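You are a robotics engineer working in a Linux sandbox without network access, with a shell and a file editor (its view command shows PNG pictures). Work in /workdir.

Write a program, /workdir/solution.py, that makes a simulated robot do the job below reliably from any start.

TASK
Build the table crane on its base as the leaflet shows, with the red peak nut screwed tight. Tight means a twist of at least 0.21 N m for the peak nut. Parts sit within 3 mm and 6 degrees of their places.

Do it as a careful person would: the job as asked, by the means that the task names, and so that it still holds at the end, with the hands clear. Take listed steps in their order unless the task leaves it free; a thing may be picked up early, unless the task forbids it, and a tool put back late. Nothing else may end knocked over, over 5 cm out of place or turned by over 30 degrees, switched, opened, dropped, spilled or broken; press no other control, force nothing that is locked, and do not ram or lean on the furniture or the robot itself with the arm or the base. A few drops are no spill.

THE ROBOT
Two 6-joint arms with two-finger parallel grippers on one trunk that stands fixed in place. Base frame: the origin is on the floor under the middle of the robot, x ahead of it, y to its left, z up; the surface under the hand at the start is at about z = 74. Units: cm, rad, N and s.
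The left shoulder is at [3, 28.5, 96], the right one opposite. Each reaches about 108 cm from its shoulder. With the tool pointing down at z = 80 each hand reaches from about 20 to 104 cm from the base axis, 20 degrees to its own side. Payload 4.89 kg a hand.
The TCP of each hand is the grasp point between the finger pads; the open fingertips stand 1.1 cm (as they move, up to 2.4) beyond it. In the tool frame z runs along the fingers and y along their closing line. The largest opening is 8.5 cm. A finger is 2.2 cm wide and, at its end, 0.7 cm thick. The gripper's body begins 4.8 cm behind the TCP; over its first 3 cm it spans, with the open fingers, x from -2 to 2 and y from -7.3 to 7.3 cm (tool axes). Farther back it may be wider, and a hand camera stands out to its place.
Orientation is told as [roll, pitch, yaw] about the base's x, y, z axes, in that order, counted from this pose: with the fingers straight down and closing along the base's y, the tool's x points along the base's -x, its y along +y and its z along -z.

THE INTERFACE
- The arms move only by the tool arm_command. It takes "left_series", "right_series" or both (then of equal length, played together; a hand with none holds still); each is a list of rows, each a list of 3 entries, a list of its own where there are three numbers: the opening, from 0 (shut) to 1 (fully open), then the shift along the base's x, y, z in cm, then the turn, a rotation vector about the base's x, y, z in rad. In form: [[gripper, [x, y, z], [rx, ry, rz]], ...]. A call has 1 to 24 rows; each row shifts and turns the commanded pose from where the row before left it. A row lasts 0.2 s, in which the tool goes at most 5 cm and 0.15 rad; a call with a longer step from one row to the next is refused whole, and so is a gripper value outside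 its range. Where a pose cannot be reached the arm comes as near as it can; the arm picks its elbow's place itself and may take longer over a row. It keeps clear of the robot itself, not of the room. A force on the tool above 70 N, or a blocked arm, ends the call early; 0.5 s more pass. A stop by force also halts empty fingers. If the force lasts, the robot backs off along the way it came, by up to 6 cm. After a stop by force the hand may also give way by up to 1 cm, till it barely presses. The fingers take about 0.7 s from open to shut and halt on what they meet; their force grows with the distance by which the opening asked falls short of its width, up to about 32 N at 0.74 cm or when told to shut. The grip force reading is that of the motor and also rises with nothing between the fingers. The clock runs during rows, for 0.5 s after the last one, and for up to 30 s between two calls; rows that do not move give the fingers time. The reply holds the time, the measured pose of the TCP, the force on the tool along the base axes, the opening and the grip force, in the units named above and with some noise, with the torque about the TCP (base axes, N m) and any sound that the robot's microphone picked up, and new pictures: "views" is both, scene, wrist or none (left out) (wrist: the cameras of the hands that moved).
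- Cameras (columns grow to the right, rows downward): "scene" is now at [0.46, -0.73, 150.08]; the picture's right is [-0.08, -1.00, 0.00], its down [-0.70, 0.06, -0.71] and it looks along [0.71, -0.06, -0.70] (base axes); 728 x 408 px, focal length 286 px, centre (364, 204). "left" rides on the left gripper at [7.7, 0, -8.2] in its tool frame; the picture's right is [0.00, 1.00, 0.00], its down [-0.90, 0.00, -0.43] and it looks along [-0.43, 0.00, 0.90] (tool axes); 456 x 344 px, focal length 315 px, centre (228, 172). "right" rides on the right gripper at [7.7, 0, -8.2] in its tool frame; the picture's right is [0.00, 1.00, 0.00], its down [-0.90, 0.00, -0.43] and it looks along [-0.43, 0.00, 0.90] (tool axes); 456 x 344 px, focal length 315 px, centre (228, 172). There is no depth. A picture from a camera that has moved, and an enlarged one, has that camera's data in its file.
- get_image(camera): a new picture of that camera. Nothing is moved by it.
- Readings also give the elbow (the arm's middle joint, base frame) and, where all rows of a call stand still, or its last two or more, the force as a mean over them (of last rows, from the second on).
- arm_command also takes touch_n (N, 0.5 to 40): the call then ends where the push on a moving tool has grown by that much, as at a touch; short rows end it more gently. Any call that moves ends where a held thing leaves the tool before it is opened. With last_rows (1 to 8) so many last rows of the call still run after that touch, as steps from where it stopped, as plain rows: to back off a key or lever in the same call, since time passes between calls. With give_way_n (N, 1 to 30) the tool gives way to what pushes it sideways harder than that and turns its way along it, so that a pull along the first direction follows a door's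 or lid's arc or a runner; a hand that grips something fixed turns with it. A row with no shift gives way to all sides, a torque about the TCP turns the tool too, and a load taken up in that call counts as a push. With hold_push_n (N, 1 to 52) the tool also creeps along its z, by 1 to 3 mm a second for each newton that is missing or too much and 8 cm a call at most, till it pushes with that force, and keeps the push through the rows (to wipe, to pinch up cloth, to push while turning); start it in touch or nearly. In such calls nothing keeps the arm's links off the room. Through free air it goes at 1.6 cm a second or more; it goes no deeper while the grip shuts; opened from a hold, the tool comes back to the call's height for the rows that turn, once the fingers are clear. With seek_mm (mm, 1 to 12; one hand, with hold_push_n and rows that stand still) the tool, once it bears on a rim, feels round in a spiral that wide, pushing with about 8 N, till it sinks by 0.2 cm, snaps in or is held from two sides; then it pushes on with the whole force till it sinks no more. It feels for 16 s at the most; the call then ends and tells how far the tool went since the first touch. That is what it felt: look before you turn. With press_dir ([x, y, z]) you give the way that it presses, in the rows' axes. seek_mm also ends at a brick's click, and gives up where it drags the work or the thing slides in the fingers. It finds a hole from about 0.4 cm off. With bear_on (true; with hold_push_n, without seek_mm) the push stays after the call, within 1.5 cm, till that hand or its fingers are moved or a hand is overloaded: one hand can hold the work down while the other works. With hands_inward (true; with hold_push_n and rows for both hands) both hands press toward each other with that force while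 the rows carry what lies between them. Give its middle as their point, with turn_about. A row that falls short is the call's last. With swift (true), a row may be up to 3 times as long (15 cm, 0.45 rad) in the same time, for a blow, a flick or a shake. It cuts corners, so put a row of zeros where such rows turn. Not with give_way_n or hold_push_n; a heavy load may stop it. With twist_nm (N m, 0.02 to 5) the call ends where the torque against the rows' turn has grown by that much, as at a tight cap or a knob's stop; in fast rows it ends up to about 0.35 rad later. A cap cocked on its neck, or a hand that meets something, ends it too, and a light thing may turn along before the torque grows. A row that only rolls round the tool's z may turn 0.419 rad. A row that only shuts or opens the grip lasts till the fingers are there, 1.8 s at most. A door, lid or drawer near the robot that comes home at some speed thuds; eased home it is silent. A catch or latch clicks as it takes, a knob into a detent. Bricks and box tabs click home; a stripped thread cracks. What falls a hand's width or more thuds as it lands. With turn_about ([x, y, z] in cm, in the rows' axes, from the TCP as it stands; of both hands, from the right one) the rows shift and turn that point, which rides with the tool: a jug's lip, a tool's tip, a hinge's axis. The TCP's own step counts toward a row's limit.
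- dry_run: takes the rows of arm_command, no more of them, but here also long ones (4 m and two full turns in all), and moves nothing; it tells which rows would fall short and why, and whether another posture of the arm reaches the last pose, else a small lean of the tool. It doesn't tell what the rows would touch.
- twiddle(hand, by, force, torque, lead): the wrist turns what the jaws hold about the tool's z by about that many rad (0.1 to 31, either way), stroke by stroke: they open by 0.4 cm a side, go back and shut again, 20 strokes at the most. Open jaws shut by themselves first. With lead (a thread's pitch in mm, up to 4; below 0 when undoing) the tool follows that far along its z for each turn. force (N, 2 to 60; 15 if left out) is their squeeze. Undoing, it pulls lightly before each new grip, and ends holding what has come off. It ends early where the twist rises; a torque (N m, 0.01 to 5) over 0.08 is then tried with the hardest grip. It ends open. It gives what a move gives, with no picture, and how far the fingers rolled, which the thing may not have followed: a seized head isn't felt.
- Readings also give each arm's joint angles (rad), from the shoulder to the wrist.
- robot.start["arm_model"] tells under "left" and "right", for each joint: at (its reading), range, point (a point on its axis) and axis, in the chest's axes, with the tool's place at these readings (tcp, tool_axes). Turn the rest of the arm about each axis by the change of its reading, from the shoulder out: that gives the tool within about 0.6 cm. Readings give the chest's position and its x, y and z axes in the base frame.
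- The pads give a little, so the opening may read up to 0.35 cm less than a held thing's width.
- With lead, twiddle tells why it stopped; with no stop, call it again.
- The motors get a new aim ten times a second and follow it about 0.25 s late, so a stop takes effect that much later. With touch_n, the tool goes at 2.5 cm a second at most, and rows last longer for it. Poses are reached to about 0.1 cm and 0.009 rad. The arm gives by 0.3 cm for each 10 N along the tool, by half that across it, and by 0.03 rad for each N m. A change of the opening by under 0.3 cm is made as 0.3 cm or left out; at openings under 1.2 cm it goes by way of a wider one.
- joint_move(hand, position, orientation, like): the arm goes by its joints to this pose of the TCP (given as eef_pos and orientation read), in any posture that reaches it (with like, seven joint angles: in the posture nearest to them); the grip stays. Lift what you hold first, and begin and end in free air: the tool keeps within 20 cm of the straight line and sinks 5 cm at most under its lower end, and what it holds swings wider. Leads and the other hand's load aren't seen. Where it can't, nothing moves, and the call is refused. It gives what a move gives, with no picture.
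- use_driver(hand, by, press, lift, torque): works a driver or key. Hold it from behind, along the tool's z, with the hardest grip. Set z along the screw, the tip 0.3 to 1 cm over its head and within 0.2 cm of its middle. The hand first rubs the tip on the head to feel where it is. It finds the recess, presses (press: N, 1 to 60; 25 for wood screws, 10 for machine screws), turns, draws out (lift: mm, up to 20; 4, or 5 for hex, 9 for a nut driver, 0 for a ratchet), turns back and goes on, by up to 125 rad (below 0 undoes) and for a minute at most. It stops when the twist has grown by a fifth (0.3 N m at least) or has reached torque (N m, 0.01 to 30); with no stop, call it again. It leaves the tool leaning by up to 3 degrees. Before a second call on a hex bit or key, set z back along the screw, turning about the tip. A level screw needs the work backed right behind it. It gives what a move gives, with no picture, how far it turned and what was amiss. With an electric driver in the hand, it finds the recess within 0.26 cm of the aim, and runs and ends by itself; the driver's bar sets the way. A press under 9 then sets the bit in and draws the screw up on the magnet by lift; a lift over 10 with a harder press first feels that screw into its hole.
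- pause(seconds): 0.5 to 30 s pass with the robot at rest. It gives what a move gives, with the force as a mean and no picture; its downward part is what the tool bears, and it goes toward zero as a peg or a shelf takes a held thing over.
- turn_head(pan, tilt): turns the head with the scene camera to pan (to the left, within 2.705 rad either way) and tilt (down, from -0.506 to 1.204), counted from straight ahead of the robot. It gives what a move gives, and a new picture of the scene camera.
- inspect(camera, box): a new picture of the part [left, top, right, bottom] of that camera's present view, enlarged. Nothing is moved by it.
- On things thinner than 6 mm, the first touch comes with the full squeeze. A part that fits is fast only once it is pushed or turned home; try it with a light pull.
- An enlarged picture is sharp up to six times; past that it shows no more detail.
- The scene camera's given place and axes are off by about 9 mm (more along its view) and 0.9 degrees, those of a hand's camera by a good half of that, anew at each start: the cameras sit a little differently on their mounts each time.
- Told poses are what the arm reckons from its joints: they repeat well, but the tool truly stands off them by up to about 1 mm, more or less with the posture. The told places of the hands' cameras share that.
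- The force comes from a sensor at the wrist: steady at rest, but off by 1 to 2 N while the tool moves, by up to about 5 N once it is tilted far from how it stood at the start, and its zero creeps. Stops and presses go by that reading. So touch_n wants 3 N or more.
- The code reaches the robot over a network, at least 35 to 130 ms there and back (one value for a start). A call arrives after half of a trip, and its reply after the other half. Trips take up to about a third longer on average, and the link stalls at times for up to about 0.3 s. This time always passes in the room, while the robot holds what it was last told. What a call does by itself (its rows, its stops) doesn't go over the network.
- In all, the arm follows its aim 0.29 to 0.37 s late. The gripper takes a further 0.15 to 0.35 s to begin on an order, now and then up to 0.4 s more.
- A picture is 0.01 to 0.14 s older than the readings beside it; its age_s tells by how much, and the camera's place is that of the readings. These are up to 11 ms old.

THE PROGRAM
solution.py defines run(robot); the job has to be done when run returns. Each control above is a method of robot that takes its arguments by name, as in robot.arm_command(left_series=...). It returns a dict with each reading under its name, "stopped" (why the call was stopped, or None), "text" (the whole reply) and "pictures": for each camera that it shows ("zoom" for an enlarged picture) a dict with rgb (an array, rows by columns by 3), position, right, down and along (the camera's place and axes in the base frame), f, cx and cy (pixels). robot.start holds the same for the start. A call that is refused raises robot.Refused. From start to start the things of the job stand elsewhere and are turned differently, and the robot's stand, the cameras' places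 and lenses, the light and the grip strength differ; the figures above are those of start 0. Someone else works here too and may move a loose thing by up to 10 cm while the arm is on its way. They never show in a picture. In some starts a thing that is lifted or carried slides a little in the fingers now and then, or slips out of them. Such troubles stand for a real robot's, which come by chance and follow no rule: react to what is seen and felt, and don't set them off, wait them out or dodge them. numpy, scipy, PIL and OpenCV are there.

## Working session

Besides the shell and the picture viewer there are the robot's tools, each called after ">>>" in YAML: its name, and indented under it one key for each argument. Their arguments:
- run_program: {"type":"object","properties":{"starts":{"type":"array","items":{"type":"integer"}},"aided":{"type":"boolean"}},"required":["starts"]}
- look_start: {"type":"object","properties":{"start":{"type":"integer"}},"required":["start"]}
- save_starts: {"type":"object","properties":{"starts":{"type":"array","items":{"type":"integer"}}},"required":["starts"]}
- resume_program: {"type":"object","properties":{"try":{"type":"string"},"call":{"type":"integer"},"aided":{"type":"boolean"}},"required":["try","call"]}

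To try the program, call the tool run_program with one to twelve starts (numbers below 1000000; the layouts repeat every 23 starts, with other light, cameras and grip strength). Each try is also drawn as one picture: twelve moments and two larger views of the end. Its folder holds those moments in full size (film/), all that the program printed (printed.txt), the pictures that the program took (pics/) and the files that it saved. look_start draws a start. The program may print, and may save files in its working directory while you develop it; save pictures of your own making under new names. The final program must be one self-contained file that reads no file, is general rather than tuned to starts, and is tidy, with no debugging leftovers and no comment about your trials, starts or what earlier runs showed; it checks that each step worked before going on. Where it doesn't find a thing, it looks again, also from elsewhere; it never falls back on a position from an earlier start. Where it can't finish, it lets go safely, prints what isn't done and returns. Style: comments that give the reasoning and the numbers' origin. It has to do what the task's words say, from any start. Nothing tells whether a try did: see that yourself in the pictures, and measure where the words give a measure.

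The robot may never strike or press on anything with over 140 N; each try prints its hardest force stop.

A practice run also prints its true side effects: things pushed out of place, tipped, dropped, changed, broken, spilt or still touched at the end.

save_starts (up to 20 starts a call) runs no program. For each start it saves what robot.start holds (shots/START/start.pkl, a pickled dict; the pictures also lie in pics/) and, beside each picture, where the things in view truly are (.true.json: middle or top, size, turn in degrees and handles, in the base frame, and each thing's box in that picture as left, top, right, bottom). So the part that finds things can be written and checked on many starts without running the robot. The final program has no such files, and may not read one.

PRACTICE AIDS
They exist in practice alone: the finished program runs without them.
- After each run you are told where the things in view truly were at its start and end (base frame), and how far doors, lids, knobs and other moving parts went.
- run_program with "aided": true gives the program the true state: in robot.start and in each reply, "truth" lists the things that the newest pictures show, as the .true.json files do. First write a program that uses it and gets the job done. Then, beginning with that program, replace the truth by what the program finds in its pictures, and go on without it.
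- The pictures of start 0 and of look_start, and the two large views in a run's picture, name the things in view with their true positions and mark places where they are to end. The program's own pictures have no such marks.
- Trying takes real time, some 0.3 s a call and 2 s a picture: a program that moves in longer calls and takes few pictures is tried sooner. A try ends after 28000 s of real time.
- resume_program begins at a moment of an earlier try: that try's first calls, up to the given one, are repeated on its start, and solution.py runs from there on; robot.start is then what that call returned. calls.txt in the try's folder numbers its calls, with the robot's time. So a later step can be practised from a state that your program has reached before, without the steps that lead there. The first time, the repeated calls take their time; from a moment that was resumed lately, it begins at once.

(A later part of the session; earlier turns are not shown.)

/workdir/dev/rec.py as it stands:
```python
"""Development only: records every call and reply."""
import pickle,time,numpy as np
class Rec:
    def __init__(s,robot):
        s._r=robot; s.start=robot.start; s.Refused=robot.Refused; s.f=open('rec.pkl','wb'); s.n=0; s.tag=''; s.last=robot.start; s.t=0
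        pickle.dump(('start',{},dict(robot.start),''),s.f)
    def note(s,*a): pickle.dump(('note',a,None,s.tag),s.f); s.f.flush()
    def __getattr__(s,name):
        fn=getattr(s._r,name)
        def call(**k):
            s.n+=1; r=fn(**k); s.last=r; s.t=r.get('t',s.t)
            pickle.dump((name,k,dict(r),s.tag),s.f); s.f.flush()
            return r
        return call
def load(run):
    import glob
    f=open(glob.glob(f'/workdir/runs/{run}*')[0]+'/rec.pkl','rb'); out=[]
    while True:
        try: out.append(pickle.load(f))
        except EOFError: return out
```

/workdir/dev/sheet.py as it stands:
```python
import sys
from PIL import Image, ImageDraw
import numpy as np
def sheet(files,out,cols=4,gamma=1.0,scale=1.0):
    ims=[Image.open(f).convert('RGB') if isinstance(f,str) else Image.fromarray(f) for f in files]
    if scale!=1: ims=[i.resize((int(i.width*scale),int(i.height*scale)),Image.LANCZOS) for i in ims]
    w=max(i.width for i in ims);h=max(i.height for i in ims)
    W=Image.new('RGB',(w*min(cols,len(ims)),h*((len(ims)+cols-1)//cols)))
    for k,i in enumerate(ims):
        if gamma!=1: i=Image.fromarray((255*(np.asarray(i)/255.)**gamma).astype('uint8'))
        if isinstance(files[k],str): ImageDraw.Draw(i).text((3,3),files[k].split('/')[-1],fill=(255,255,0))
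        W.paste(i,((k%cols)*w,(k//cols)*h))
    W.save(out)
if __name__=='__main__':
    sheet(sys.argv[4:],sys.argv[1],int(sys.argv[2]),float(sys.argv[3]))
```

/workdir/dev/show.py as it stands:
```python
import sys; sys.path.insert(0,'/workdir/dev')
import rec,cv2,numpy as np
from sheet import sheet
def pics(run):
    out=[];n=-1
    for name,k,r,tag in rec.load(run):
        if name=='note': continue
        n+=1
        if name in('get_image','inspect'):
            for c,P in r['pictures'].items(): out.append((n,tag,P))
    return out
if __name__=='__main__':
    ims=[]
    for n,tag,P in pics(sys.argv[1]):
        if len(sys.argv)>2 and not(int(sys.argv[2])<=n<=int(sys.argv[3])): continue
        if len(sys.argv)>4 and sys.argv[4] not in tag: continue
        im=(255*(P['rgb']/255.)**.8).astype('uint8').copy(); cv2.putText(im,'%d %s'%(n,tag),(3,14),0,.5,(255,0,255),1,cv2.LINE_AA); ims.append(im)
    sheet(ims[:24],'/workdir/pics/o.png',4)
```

View /workdir/pics/o2.png

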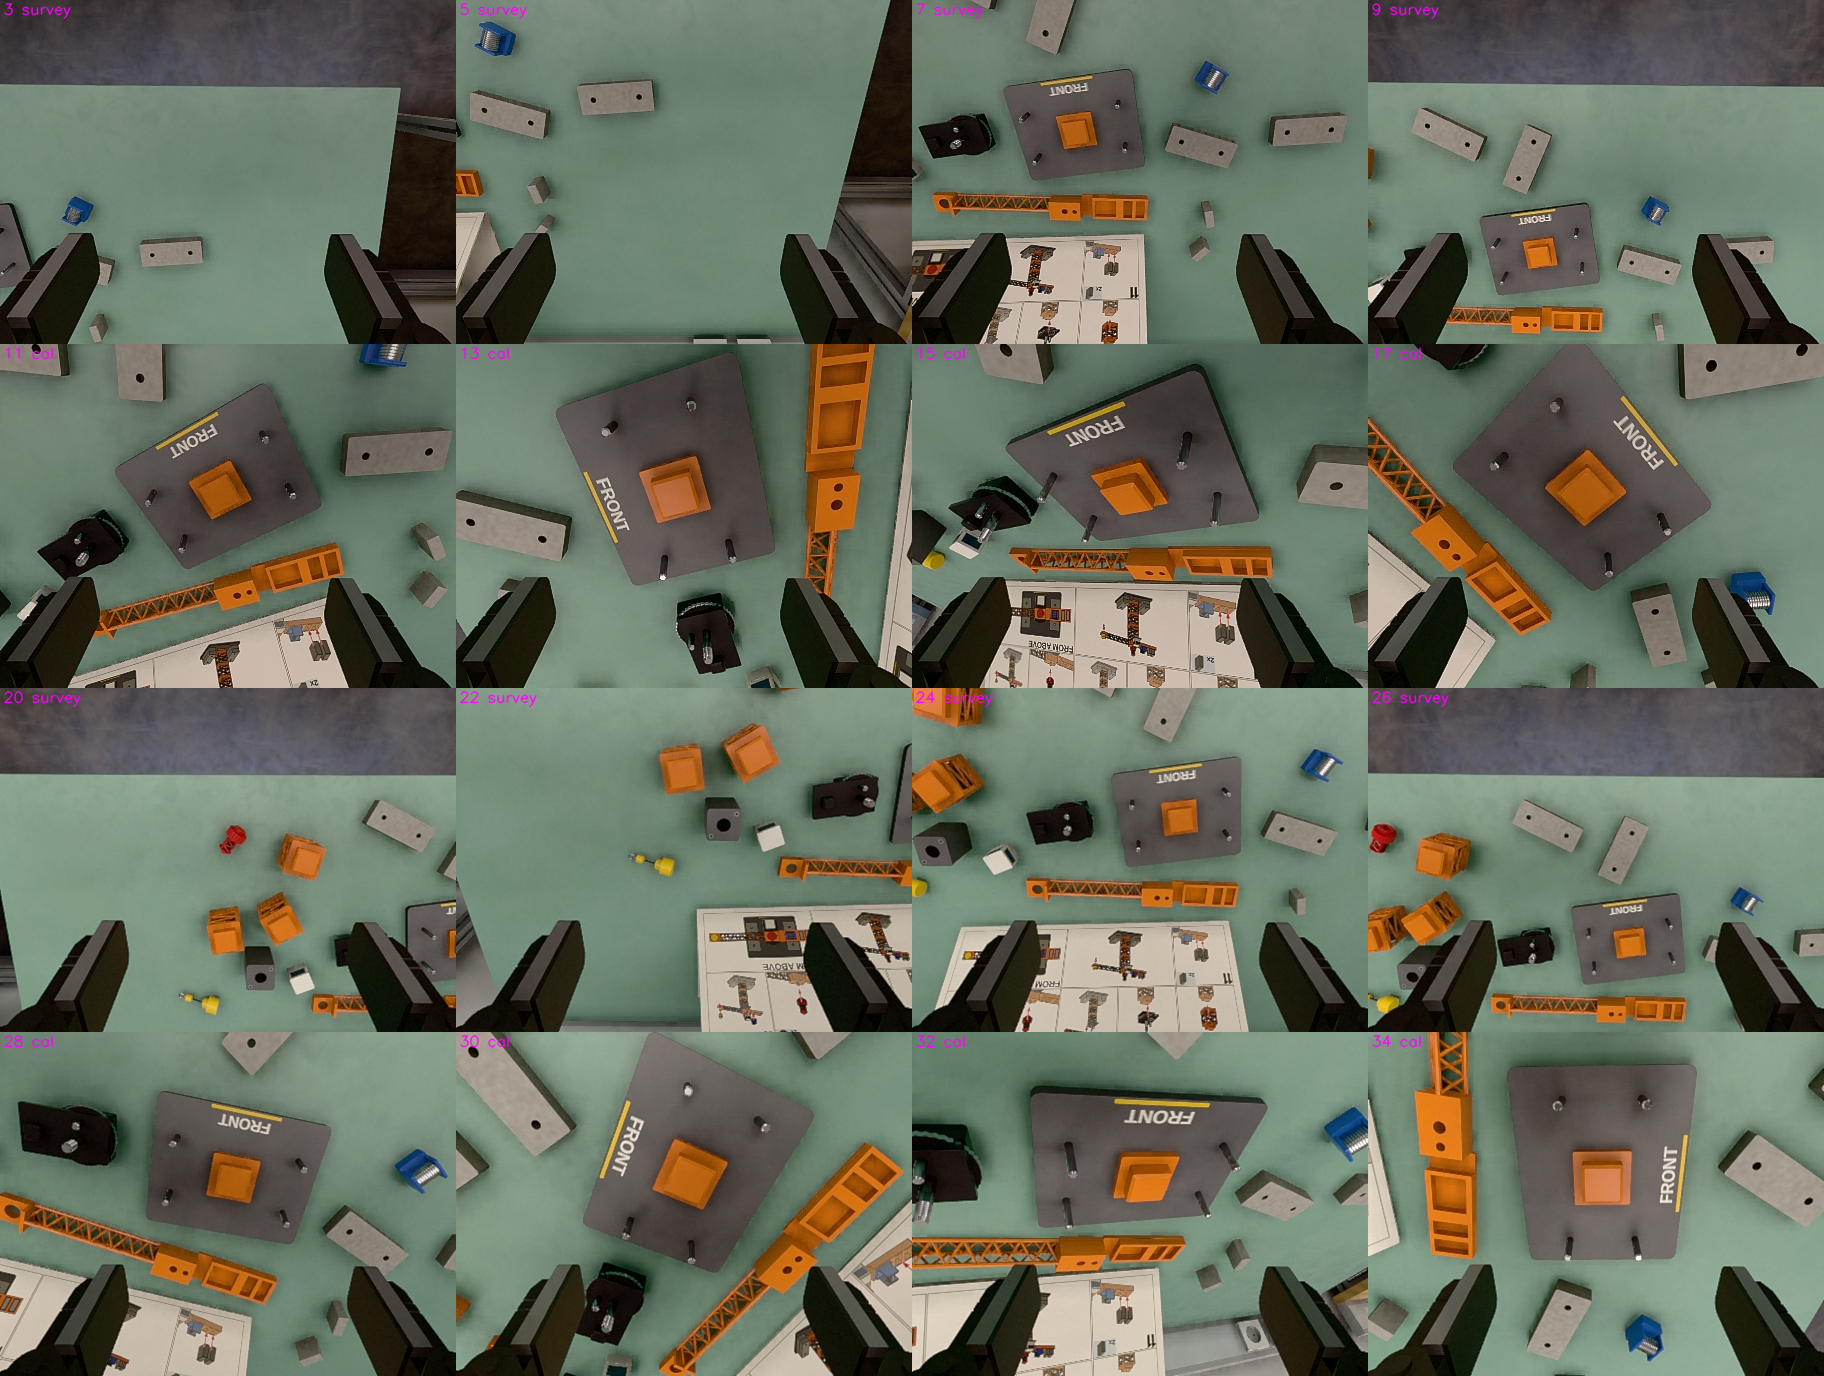

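View /workdir/pics/o18.png

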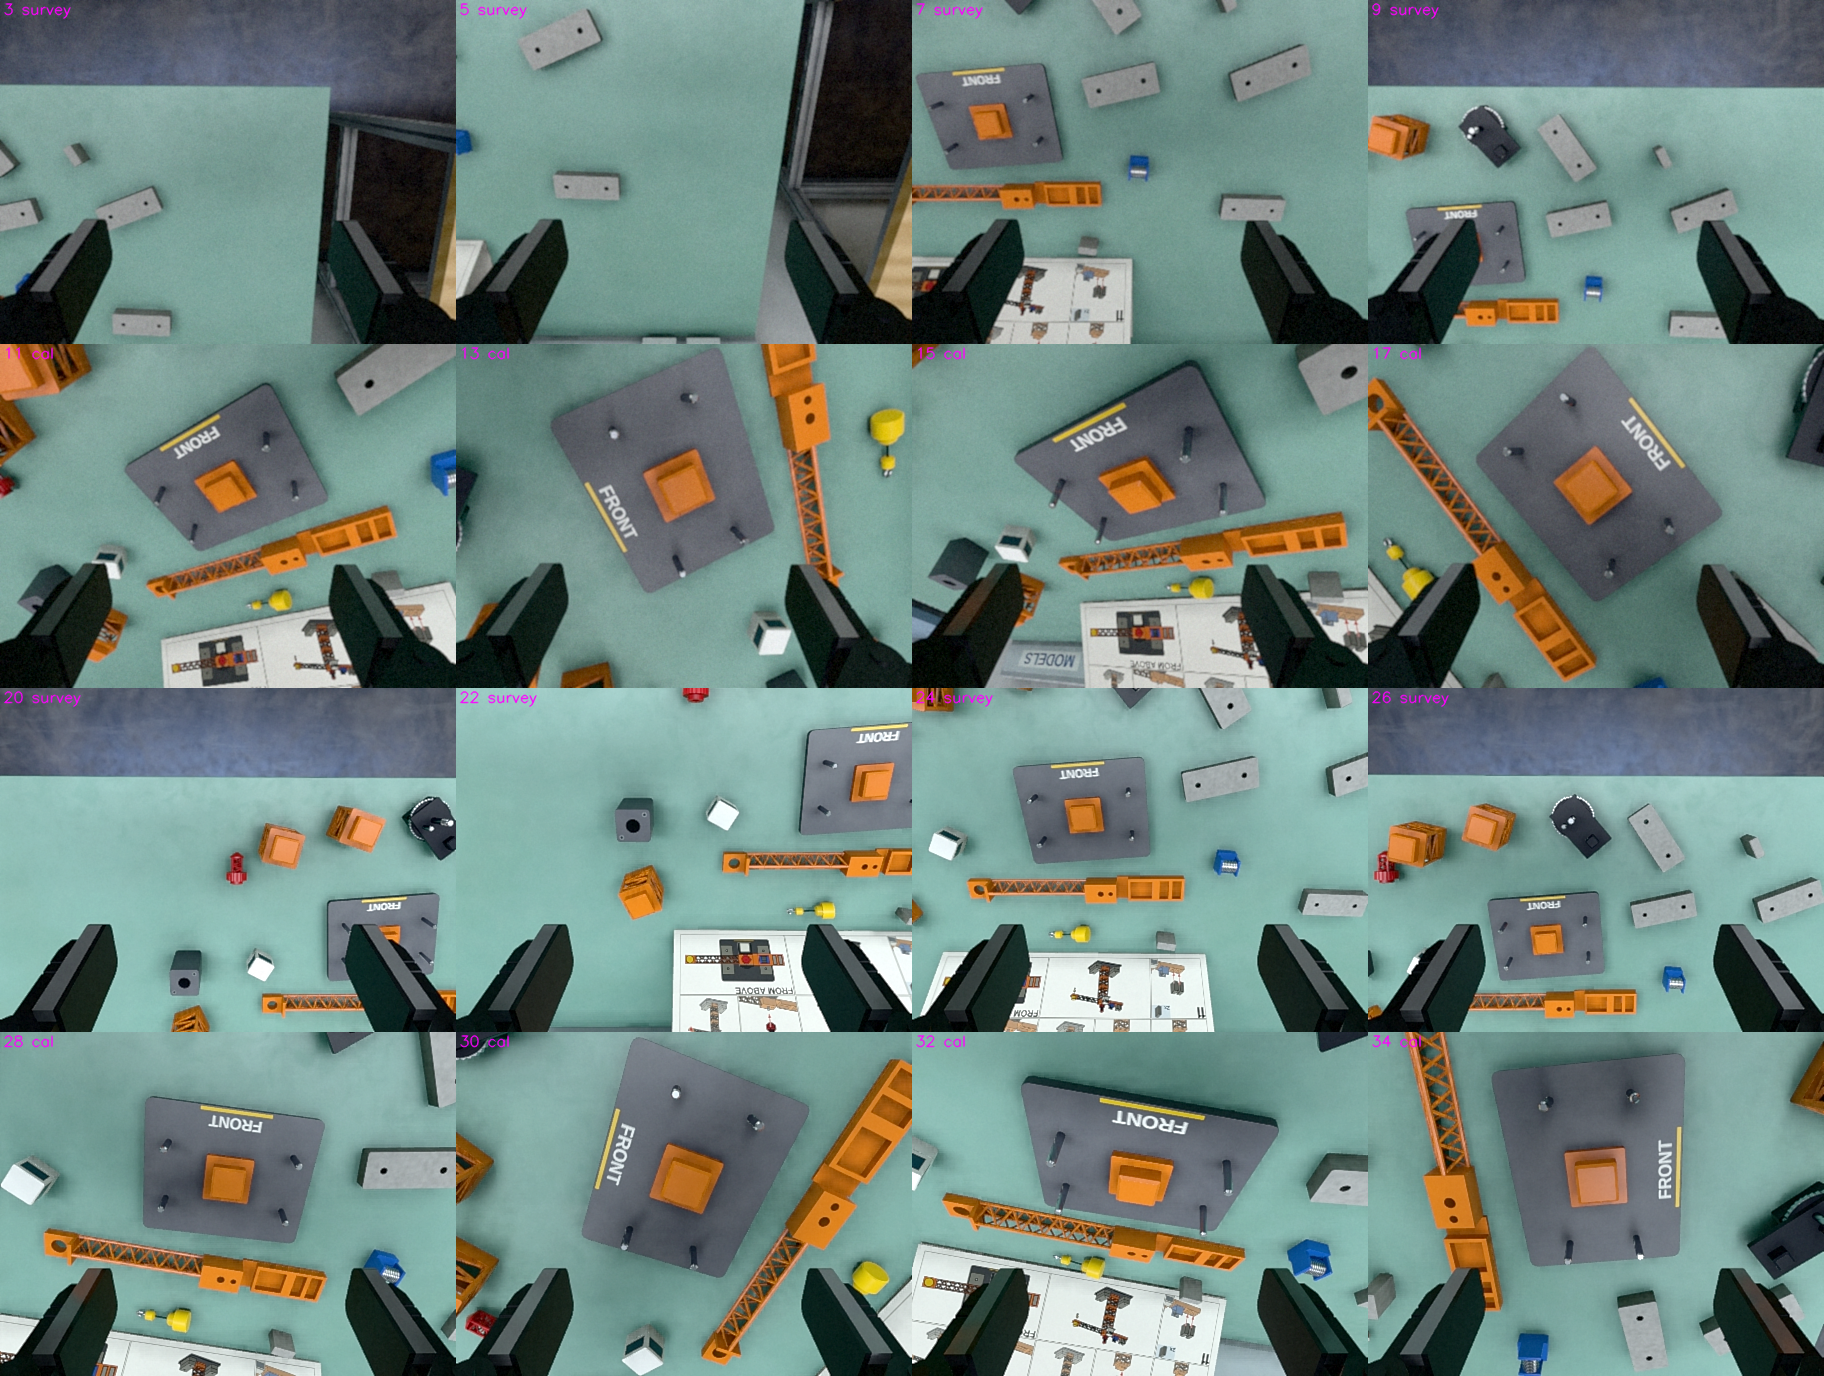

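```bash
cd /workdir && python - <<'E'
import json,pickle,numpy as np
for i in (0,18,2):
    for t in json.load(open(f'shots/{i}/pics/000_scene.true.json'))['things']:
        if t['name'] not in ('ballast slab','mast section','counterweight') and (i==0 or 'leaf' in t['name']): print(i,{k:v for k,v in t.items() if k!='box'})
for r in ('005_start1','006_start19'):
    L=pickle.load(open(f'runs/{r}/log.pkl','rb')); print(r,[(i,P['name']) for i,P in enumerate(L)])
E
ls pics | head -80
```

```text
0 {'name': 'crane base', 'centre': [71.7, -7.0, 75.9], 'size': [16.0, 13.0, 3.8], 'yaw': -32.0, 'tilt': 0, 'foot_top_z': [74.0, 77.8]}
0 {'name': 'slewing deck', 'centre': [93.6, -32.5, 76.7], 'size': [5.4, 8.1, 5.5], 'yaw': 175.0, 'tilt': 0, 'foot_top_z': [74.0, 79.5]}
0 {'name': 'crane jib', 'centre': [95.3, -7.3, 75.1], 'size': [30.8, 3.6, 2.2], 'yaw': -91.0, 'tilt': 0, 'foot_top_z': [74.0, 76.2]}
0 {'name': 'crane cab', 'centre': [85.0, -43.3, 75.5], 'size': [3.0, 2.8, 3.0], 'yaw': -146.0, 'tilt': 0, 'foot_top_z': [74.0, 77.0]}
0 {'name': 'crane winch', 'centre': [62.9, 19.5, 75.5], 'size': [3.0, 2.6, 3.0], 'yaw': -180.0, 'tilt': 0, 'foot_top_z': [74.0, 77.0]}
0 {'name': 'hook block', 'centre': [87.4, -20.0, 74.9], 'size': [2.4, 2.4, 6.6], 'yaw': -170.0, 'tilt': 80, 'foot_top_z': [72.9, 76.8]}
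0 {'name': 'peak nut', 'centre': [81.5, -23.5, 75.3], 'size': [2.8, 2.8, 4.4], 'yaw': 10.0, 'tilt': 100, 'foot_top_z': [73.5, 77.0]}
005_start1 [(0, 'deck0'), (1, 'deck1'), (2, 'deck2'), (3, 'deck3'), (4, 'deck4'), (5, 'deck5'), (6, 'deck6'), (7, 'deck7'), (8, 'nut0'), (9, 'nut1'), (10, 'nut2'), (11, 'nut3'), (12, 'nut4'), (13, 'nut5'), (14, 'nut6'), (15, 'nut7'), (16, 'hook0'), (17, 'hook1'), (18, 'hook2'), (19, 'hook3'), (20, 'hook4'), (21, 'hook5'), (22, 'hook6'), (23, 'hook7'), (24, 'cab0'), (25, 'cab1'), (26, 'cab2'), (27, 'cab3'), (28, 'cab4'), (29, 'cab5'), (30, 'cab6'), (31, 'cab7'), (32, 'mast0'), (33, 'mast1'), (34, 'mast2'), (35, 'mast3'), (36, 'mast4'), (37, 'mast5'), (38, 'mast6'), (39, 'mast7'), (40, 'stand0'), (41, 'stand1'), (42, 'stand2'), (43, 'stand3'), (44, 'stand4'), (45, 'stand5'), (46, 'stand6'), (47, 'stand7'), (48, 'base0'), (49, 'base1'), (50, 'base2'), (51, 'base3'), (52, 'base4'), (53, 'base5'), (54, 'base6'), (55, 'base7'), (56, 'winch0'), (57, 'winch1'), (58, 'winch2'), (59, 'winch3'), (60, 'winch4'), (61, 'winch5'), (62, 'winch6'), (63, 'winch7'), (64, 'cw0'), (65, 'cw1'), (66, 'cw2'), (67, 'cw3'), (68, 'cw4'), (69, 'cw5'), (70, 'cw6'), (71, 'cw7'), (72, 'slab0'), (73, 'slab1'), (74, 'slab2'), (75, 'slab3'), (76, 'slab4'), (77, 'slab5'), (78, 'slab6'), (79, 'slab7')]
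006_start19 [(0, 'jib0_0'), (1, 'jib0_1'), (2, 'jib0_2'), (3, 'jib0_3'), (4, 'jib0_4'), (5, 'jib0_5'), (6, 'jib1_0'), (7, 'jib1_1'), (8, 'jib1_2'), (9, 'jib1_3'), (10, 'jib1_4'), (11, 'jib1_5'), (12, 'jib2_0'), (13, 'jib2_1'), (14, 'jib2_2'), (15, 'jib2_3'), (16, 'jib2_4'), (17, 'jib2_5'), (18, 'jib3_0'), (19, 'jib3_1'), (20, 'jib3_2'), (21, 'jib3_3'), (22, 'jib3_4'), (23, 'jib3_5'), (24, 'cab0'), (25, 'cab1'), (26, 'cab2'), (27, 'cab3'), (28, 'lf'), (29, 'lf2'), (30, 'lfz0'), (31, 'lfz1'), (32, 'lfz2'), (33, 'lfz3'), (34, 'lfz4'), (35, 'lfz5'), (36, 'g0'), (37, 'g1'), (38, 'g2'), (39, 'g3')]
lf.png
o.png
o18.png
o2.png
s_base.png
s_cab.png
s_cw.png
s_deck.png
s_g.png
s_hook.png
s_jib.png
s_mast.png
s_misc.png
s_nut.png
s_slab.png
s_stand.png
s_winch.png
sheet0.png
sheet1.png
```

```bash
cd /workdir && python - <<'E'
import sys,pickle,numpy as np; sys.path.insert(0,'dev')
from sheet import sheet
A=pickle.load(open('runs/005_start1/log.pkl','rb')); B=pickle.load(open('runs/006_start19/log.pkl','rb'))
sheet([A[i]['rgb'] for i in (24,25,27,29)]+[B[i]['rgb'] for i in (24,25,26,27,33,34,35,28)],'pics/o.png',4,.8)
E
```

```text
(no output)
```

View /workdir/pics/o.png

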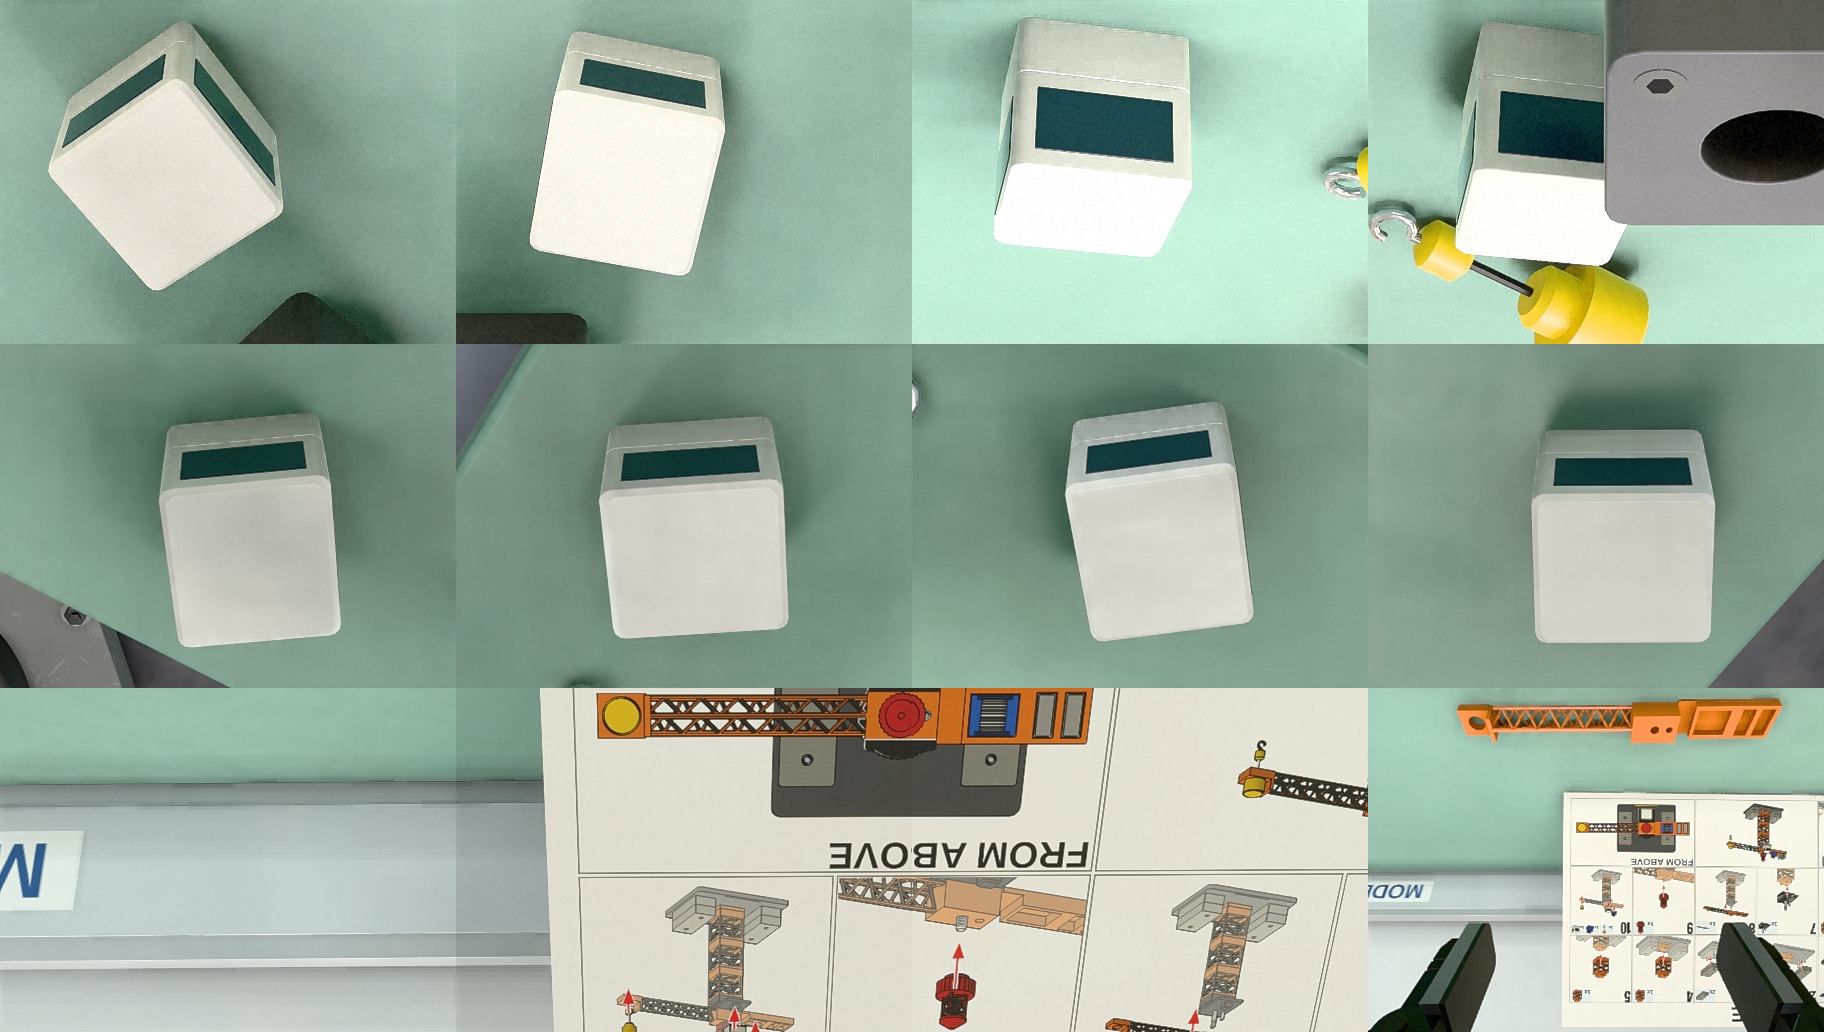

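```bash
cd /workdir && cat > dev/col0.py <<'E'
import sys; sys.path.insert(0,'/workdir/dev')
import show,cv2,numpy as np
from sheet import sheet
for run in ['011_start%d'%i for i in (2,3,5,8,10,11,13,18)]+['008_start1','009_start24','010_start47']:
    P=show.pics(run+'/' if 0 else run)
    out=[]
    for n,tag,p in P[::max(1,len(P)//8)][:8]:
        im=cv2.GaussianBlur(p['rgb'].astype('f4'),(0,0),.8); r,g,b=im.transpose(2,0,1)
        m=(g>1.15*r)&(g>1.02*b)&(g>45)
        c=np.median(im[m],0); out.append('%d:%.2f,%.2f(%.1f)'%(c[1],c[0]/c[1],c[2]/c[1],m.mean()))
    print(run,*out)
E
sed -i "s#glob.glob(f'/workdir/runs/{run}\*')\[0\]#sorted(glob.glob(f'/workdir/runs/{run}*'))[0]#" dev/rec.py; python dev/col0.py
```

```text
011_start2 117:0.81,0.85(0.5) 106:0.80,0.85(0.6) 98:0.80,0.84(0.5) 100:0.79,0.84(0.4) 134:0.79,0.84(0.5) 119:0.79,0.84(0.5) 111:0.78,0.83(0.5) 123:0.78,0.83(0.4)
011_start3 138:0.72,0.92(0.5) 140:0.72,0.92(0.6) 119:0.71,0.91(0.6) 135:0.71,0.91(0.5) 146:0.74,0.89(0.6) 136:0.73,0.89(0.6) 131:0.73,0.89(0.6) 125:0.72,0.89(0.5)
011_start5 172:0.78,0.87(0.6) 152:0.78,0.86(0.6) 178:0.78,0.86(0.6) 163:0.78,0.86(0.5) 197:0.76,0.90(0.6) 188:0.75,0.89(0.7) 174:0.76,0.89(0.6) 194:0.75,0.89(0.5)
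011_start8 146:0.79,0.87(0.5) 134:0.79,0.86(0.6) 122:0.79,0.86(0.6) 135:0.78,0.86(0.5) 156:0.80,0.87(0.5) 147:0.79,0.86(0.6) 150:0.79,0.86(0.6) 138:0.79,0.86(0.5)
011_start10 139:0.76,0.88(0.5) 127:0.76,0.87(0.6) 115:0.75,0.87(0.6) 116:0.75,0.87(0.5) 136:0.76,0.90(0.5) 125:0.75,0.90(0.7) 117:0.75,0.89(0.6) 125:0.75,0.89(0.5)
011_start11 161:0.68,0.98(0.0) 148:0.68,0.98(0.0) 116:0.66,0.97(0.0) 109:0.79,0.97(0.0) 161:0.68,0.98(0.0) 162:0.67,0.98(0.0) 156:0.67,0.98(0.1) 134:0.65,0.97(0.1)
011_start13 137:0.75,0.88(0.5) 119:0.74,0.87(0.6) 110:0.75,0.87(0.6) 123:0.74,0.86(0.4) 131:0.73,0.88(0.5) 121:0.72,0.87(0.5) 122:0.72,0.87(0.6) 127:0.72,0.87(0.5)
011_start18 144:0.72,0.94(0.4) 132:0.72,0.93(0.6) 143:0.72,0.93(0.5) 140:0.72,0.93(0.5) 177:0.70,0.95(0.5) 165:0.70,0.95(0.6) 151:0.70,0.95(0.6) 154:0.69,0.94(0.5)
008_start1 150:0.78,0.88(0.7) 120:0.77,0.88(0.4) 170:0.79,0.89(0.5) 144:0.78,0.88(0.5) 172:0.78,0.89(0.7) 130:0.78,0.88(0.4) 162:0.80,0.89(0.6) 141:0.79,0.88(0.5)
009_start24 137:0.75,0.90(0.7) 138:0.75,0.91(0.5) 160:0.74,0.90(0.8) 150:0.74,0.89(0.6) 151:0.74,0.90(0.8) 155:0.75,0.90(0.8) 152:0.75,0.90(0.7) 143:0.76,0.91(0.6)
010_start47 137:0.76,0.90(0.7) 124:0.75,0.90(0.7) 166:0.77,0.91(0.7) 166:0.77,0.91(0.7) 144:0.77,0.90(0.8) 132:0.76,0.90(0.8) 144:0.79,0.91(0.5) 165:0.77,0.91(0.5)
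```

```bash
cd /workdir && python - <<'E'
import sys; sys.path.insert(0,'dev')
import show,numpy as np,cv2
from sheet import sheet
ims=[]
for s in (11,3,5,10,13,8):
    P=show.pics('011_start%d'%s); ims+=[P[2][2]['rgb'],P[11][2]['rgb']]
sheet(ims,'pics/o.png',4)
import pickle
for i in range(20):
    S=pickle.load(open(f'shots/{i}/start.pkl','rb')); o=[]
    for c in('left','right'):
        im=cv2.GaussianBlur(S['pictures'][c]['rgb'].astype('f4'),(0,0),.8); r,g,b=im.transpose(2,0,1)
        m=(g>1.12*r)&(g>.9*b)&(g>45); c=np.median(im[m],0); o.append('%d:%.2f,%.2f(%.1f)'%(c[1],c[0]/c[1],c[2]/c[1],m.mean()))
    print(i,*o,round(S['pictures']['left']['f'],1),round(S['pictures']['right']['f'],1),end=' | ' if i%2==0 else '\n')
E
```

```text
0 137:0.76,0.85(0.6) 142:0.77,0.85(0.5) 314.6 314.6 | 1 167:0.78,0.89(0.5) 178:0.78,0.89(0.6) 314.6 314.6
2 124:0.80,0.85(0.5) 139:0.79,0.84(0.4) 314.6 314.6 | 3 139:0.71,0.91(0.5) 152:0.74,0.89(0.6) 314.6 314.6
4 158:0.73,0.93(0.6) 153:0.74,0.91(0.8) 314.6 314.6 | 5 159:0.78,0.87(0.8) 216:0.76,0.89(0.7) 314.6 314.6
6 135:0.74,0.92(0.7) 151:0.74,0.93(0.7) 314.6 314.6 | 7 130:0.71,0.88(0.6) 129:0.74,0.87(0.5) 314.6 314.6
8 140:0.79,0.86(0.6) 143:0.80,0.86(0.6) 314.6 314.6 | 9 150:0.71,0.92(0.5) 147:0.73,0.91(0.6) 314.6 314.6
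10 128:0.76,0.88(0.8) 132:0.75,0.89(0.5) 314.6 314.6 | 11 151:0.69,1.00(0.6) 174:0.70,1.00(0.7) 314.6 314.6
12 155:0.70,0.94(0.7) 126:0.71,0.91(0.5) 314.6 314.6 | 13 123:0.75,0.87(0.7) 153:0.73,0.88(0.4) 314.6 314.6
14 134:0.74,0.88(0.5) 133:0.77,0.90(0.8) 314.6 314.6 | 15 151:0.70,0.95(0.8) 127:0.72,0.97(0.7) 314.6 314.6
16 157:0.66,0.96(0.5) 154:0.79,0.85(0.5) 314.6 314.6 | 17 154:0.73,0.90(0.6) 193:0.72,0.91(0.5) 314.6 314.6
18 148:0.73,0.94(0.6) 168:0.70,0.95(0.7) 314.6 314.6 | 19 191:0.81,0.86(0.5) 164:0.78,0.87(0.5) 314.6 314.6
```

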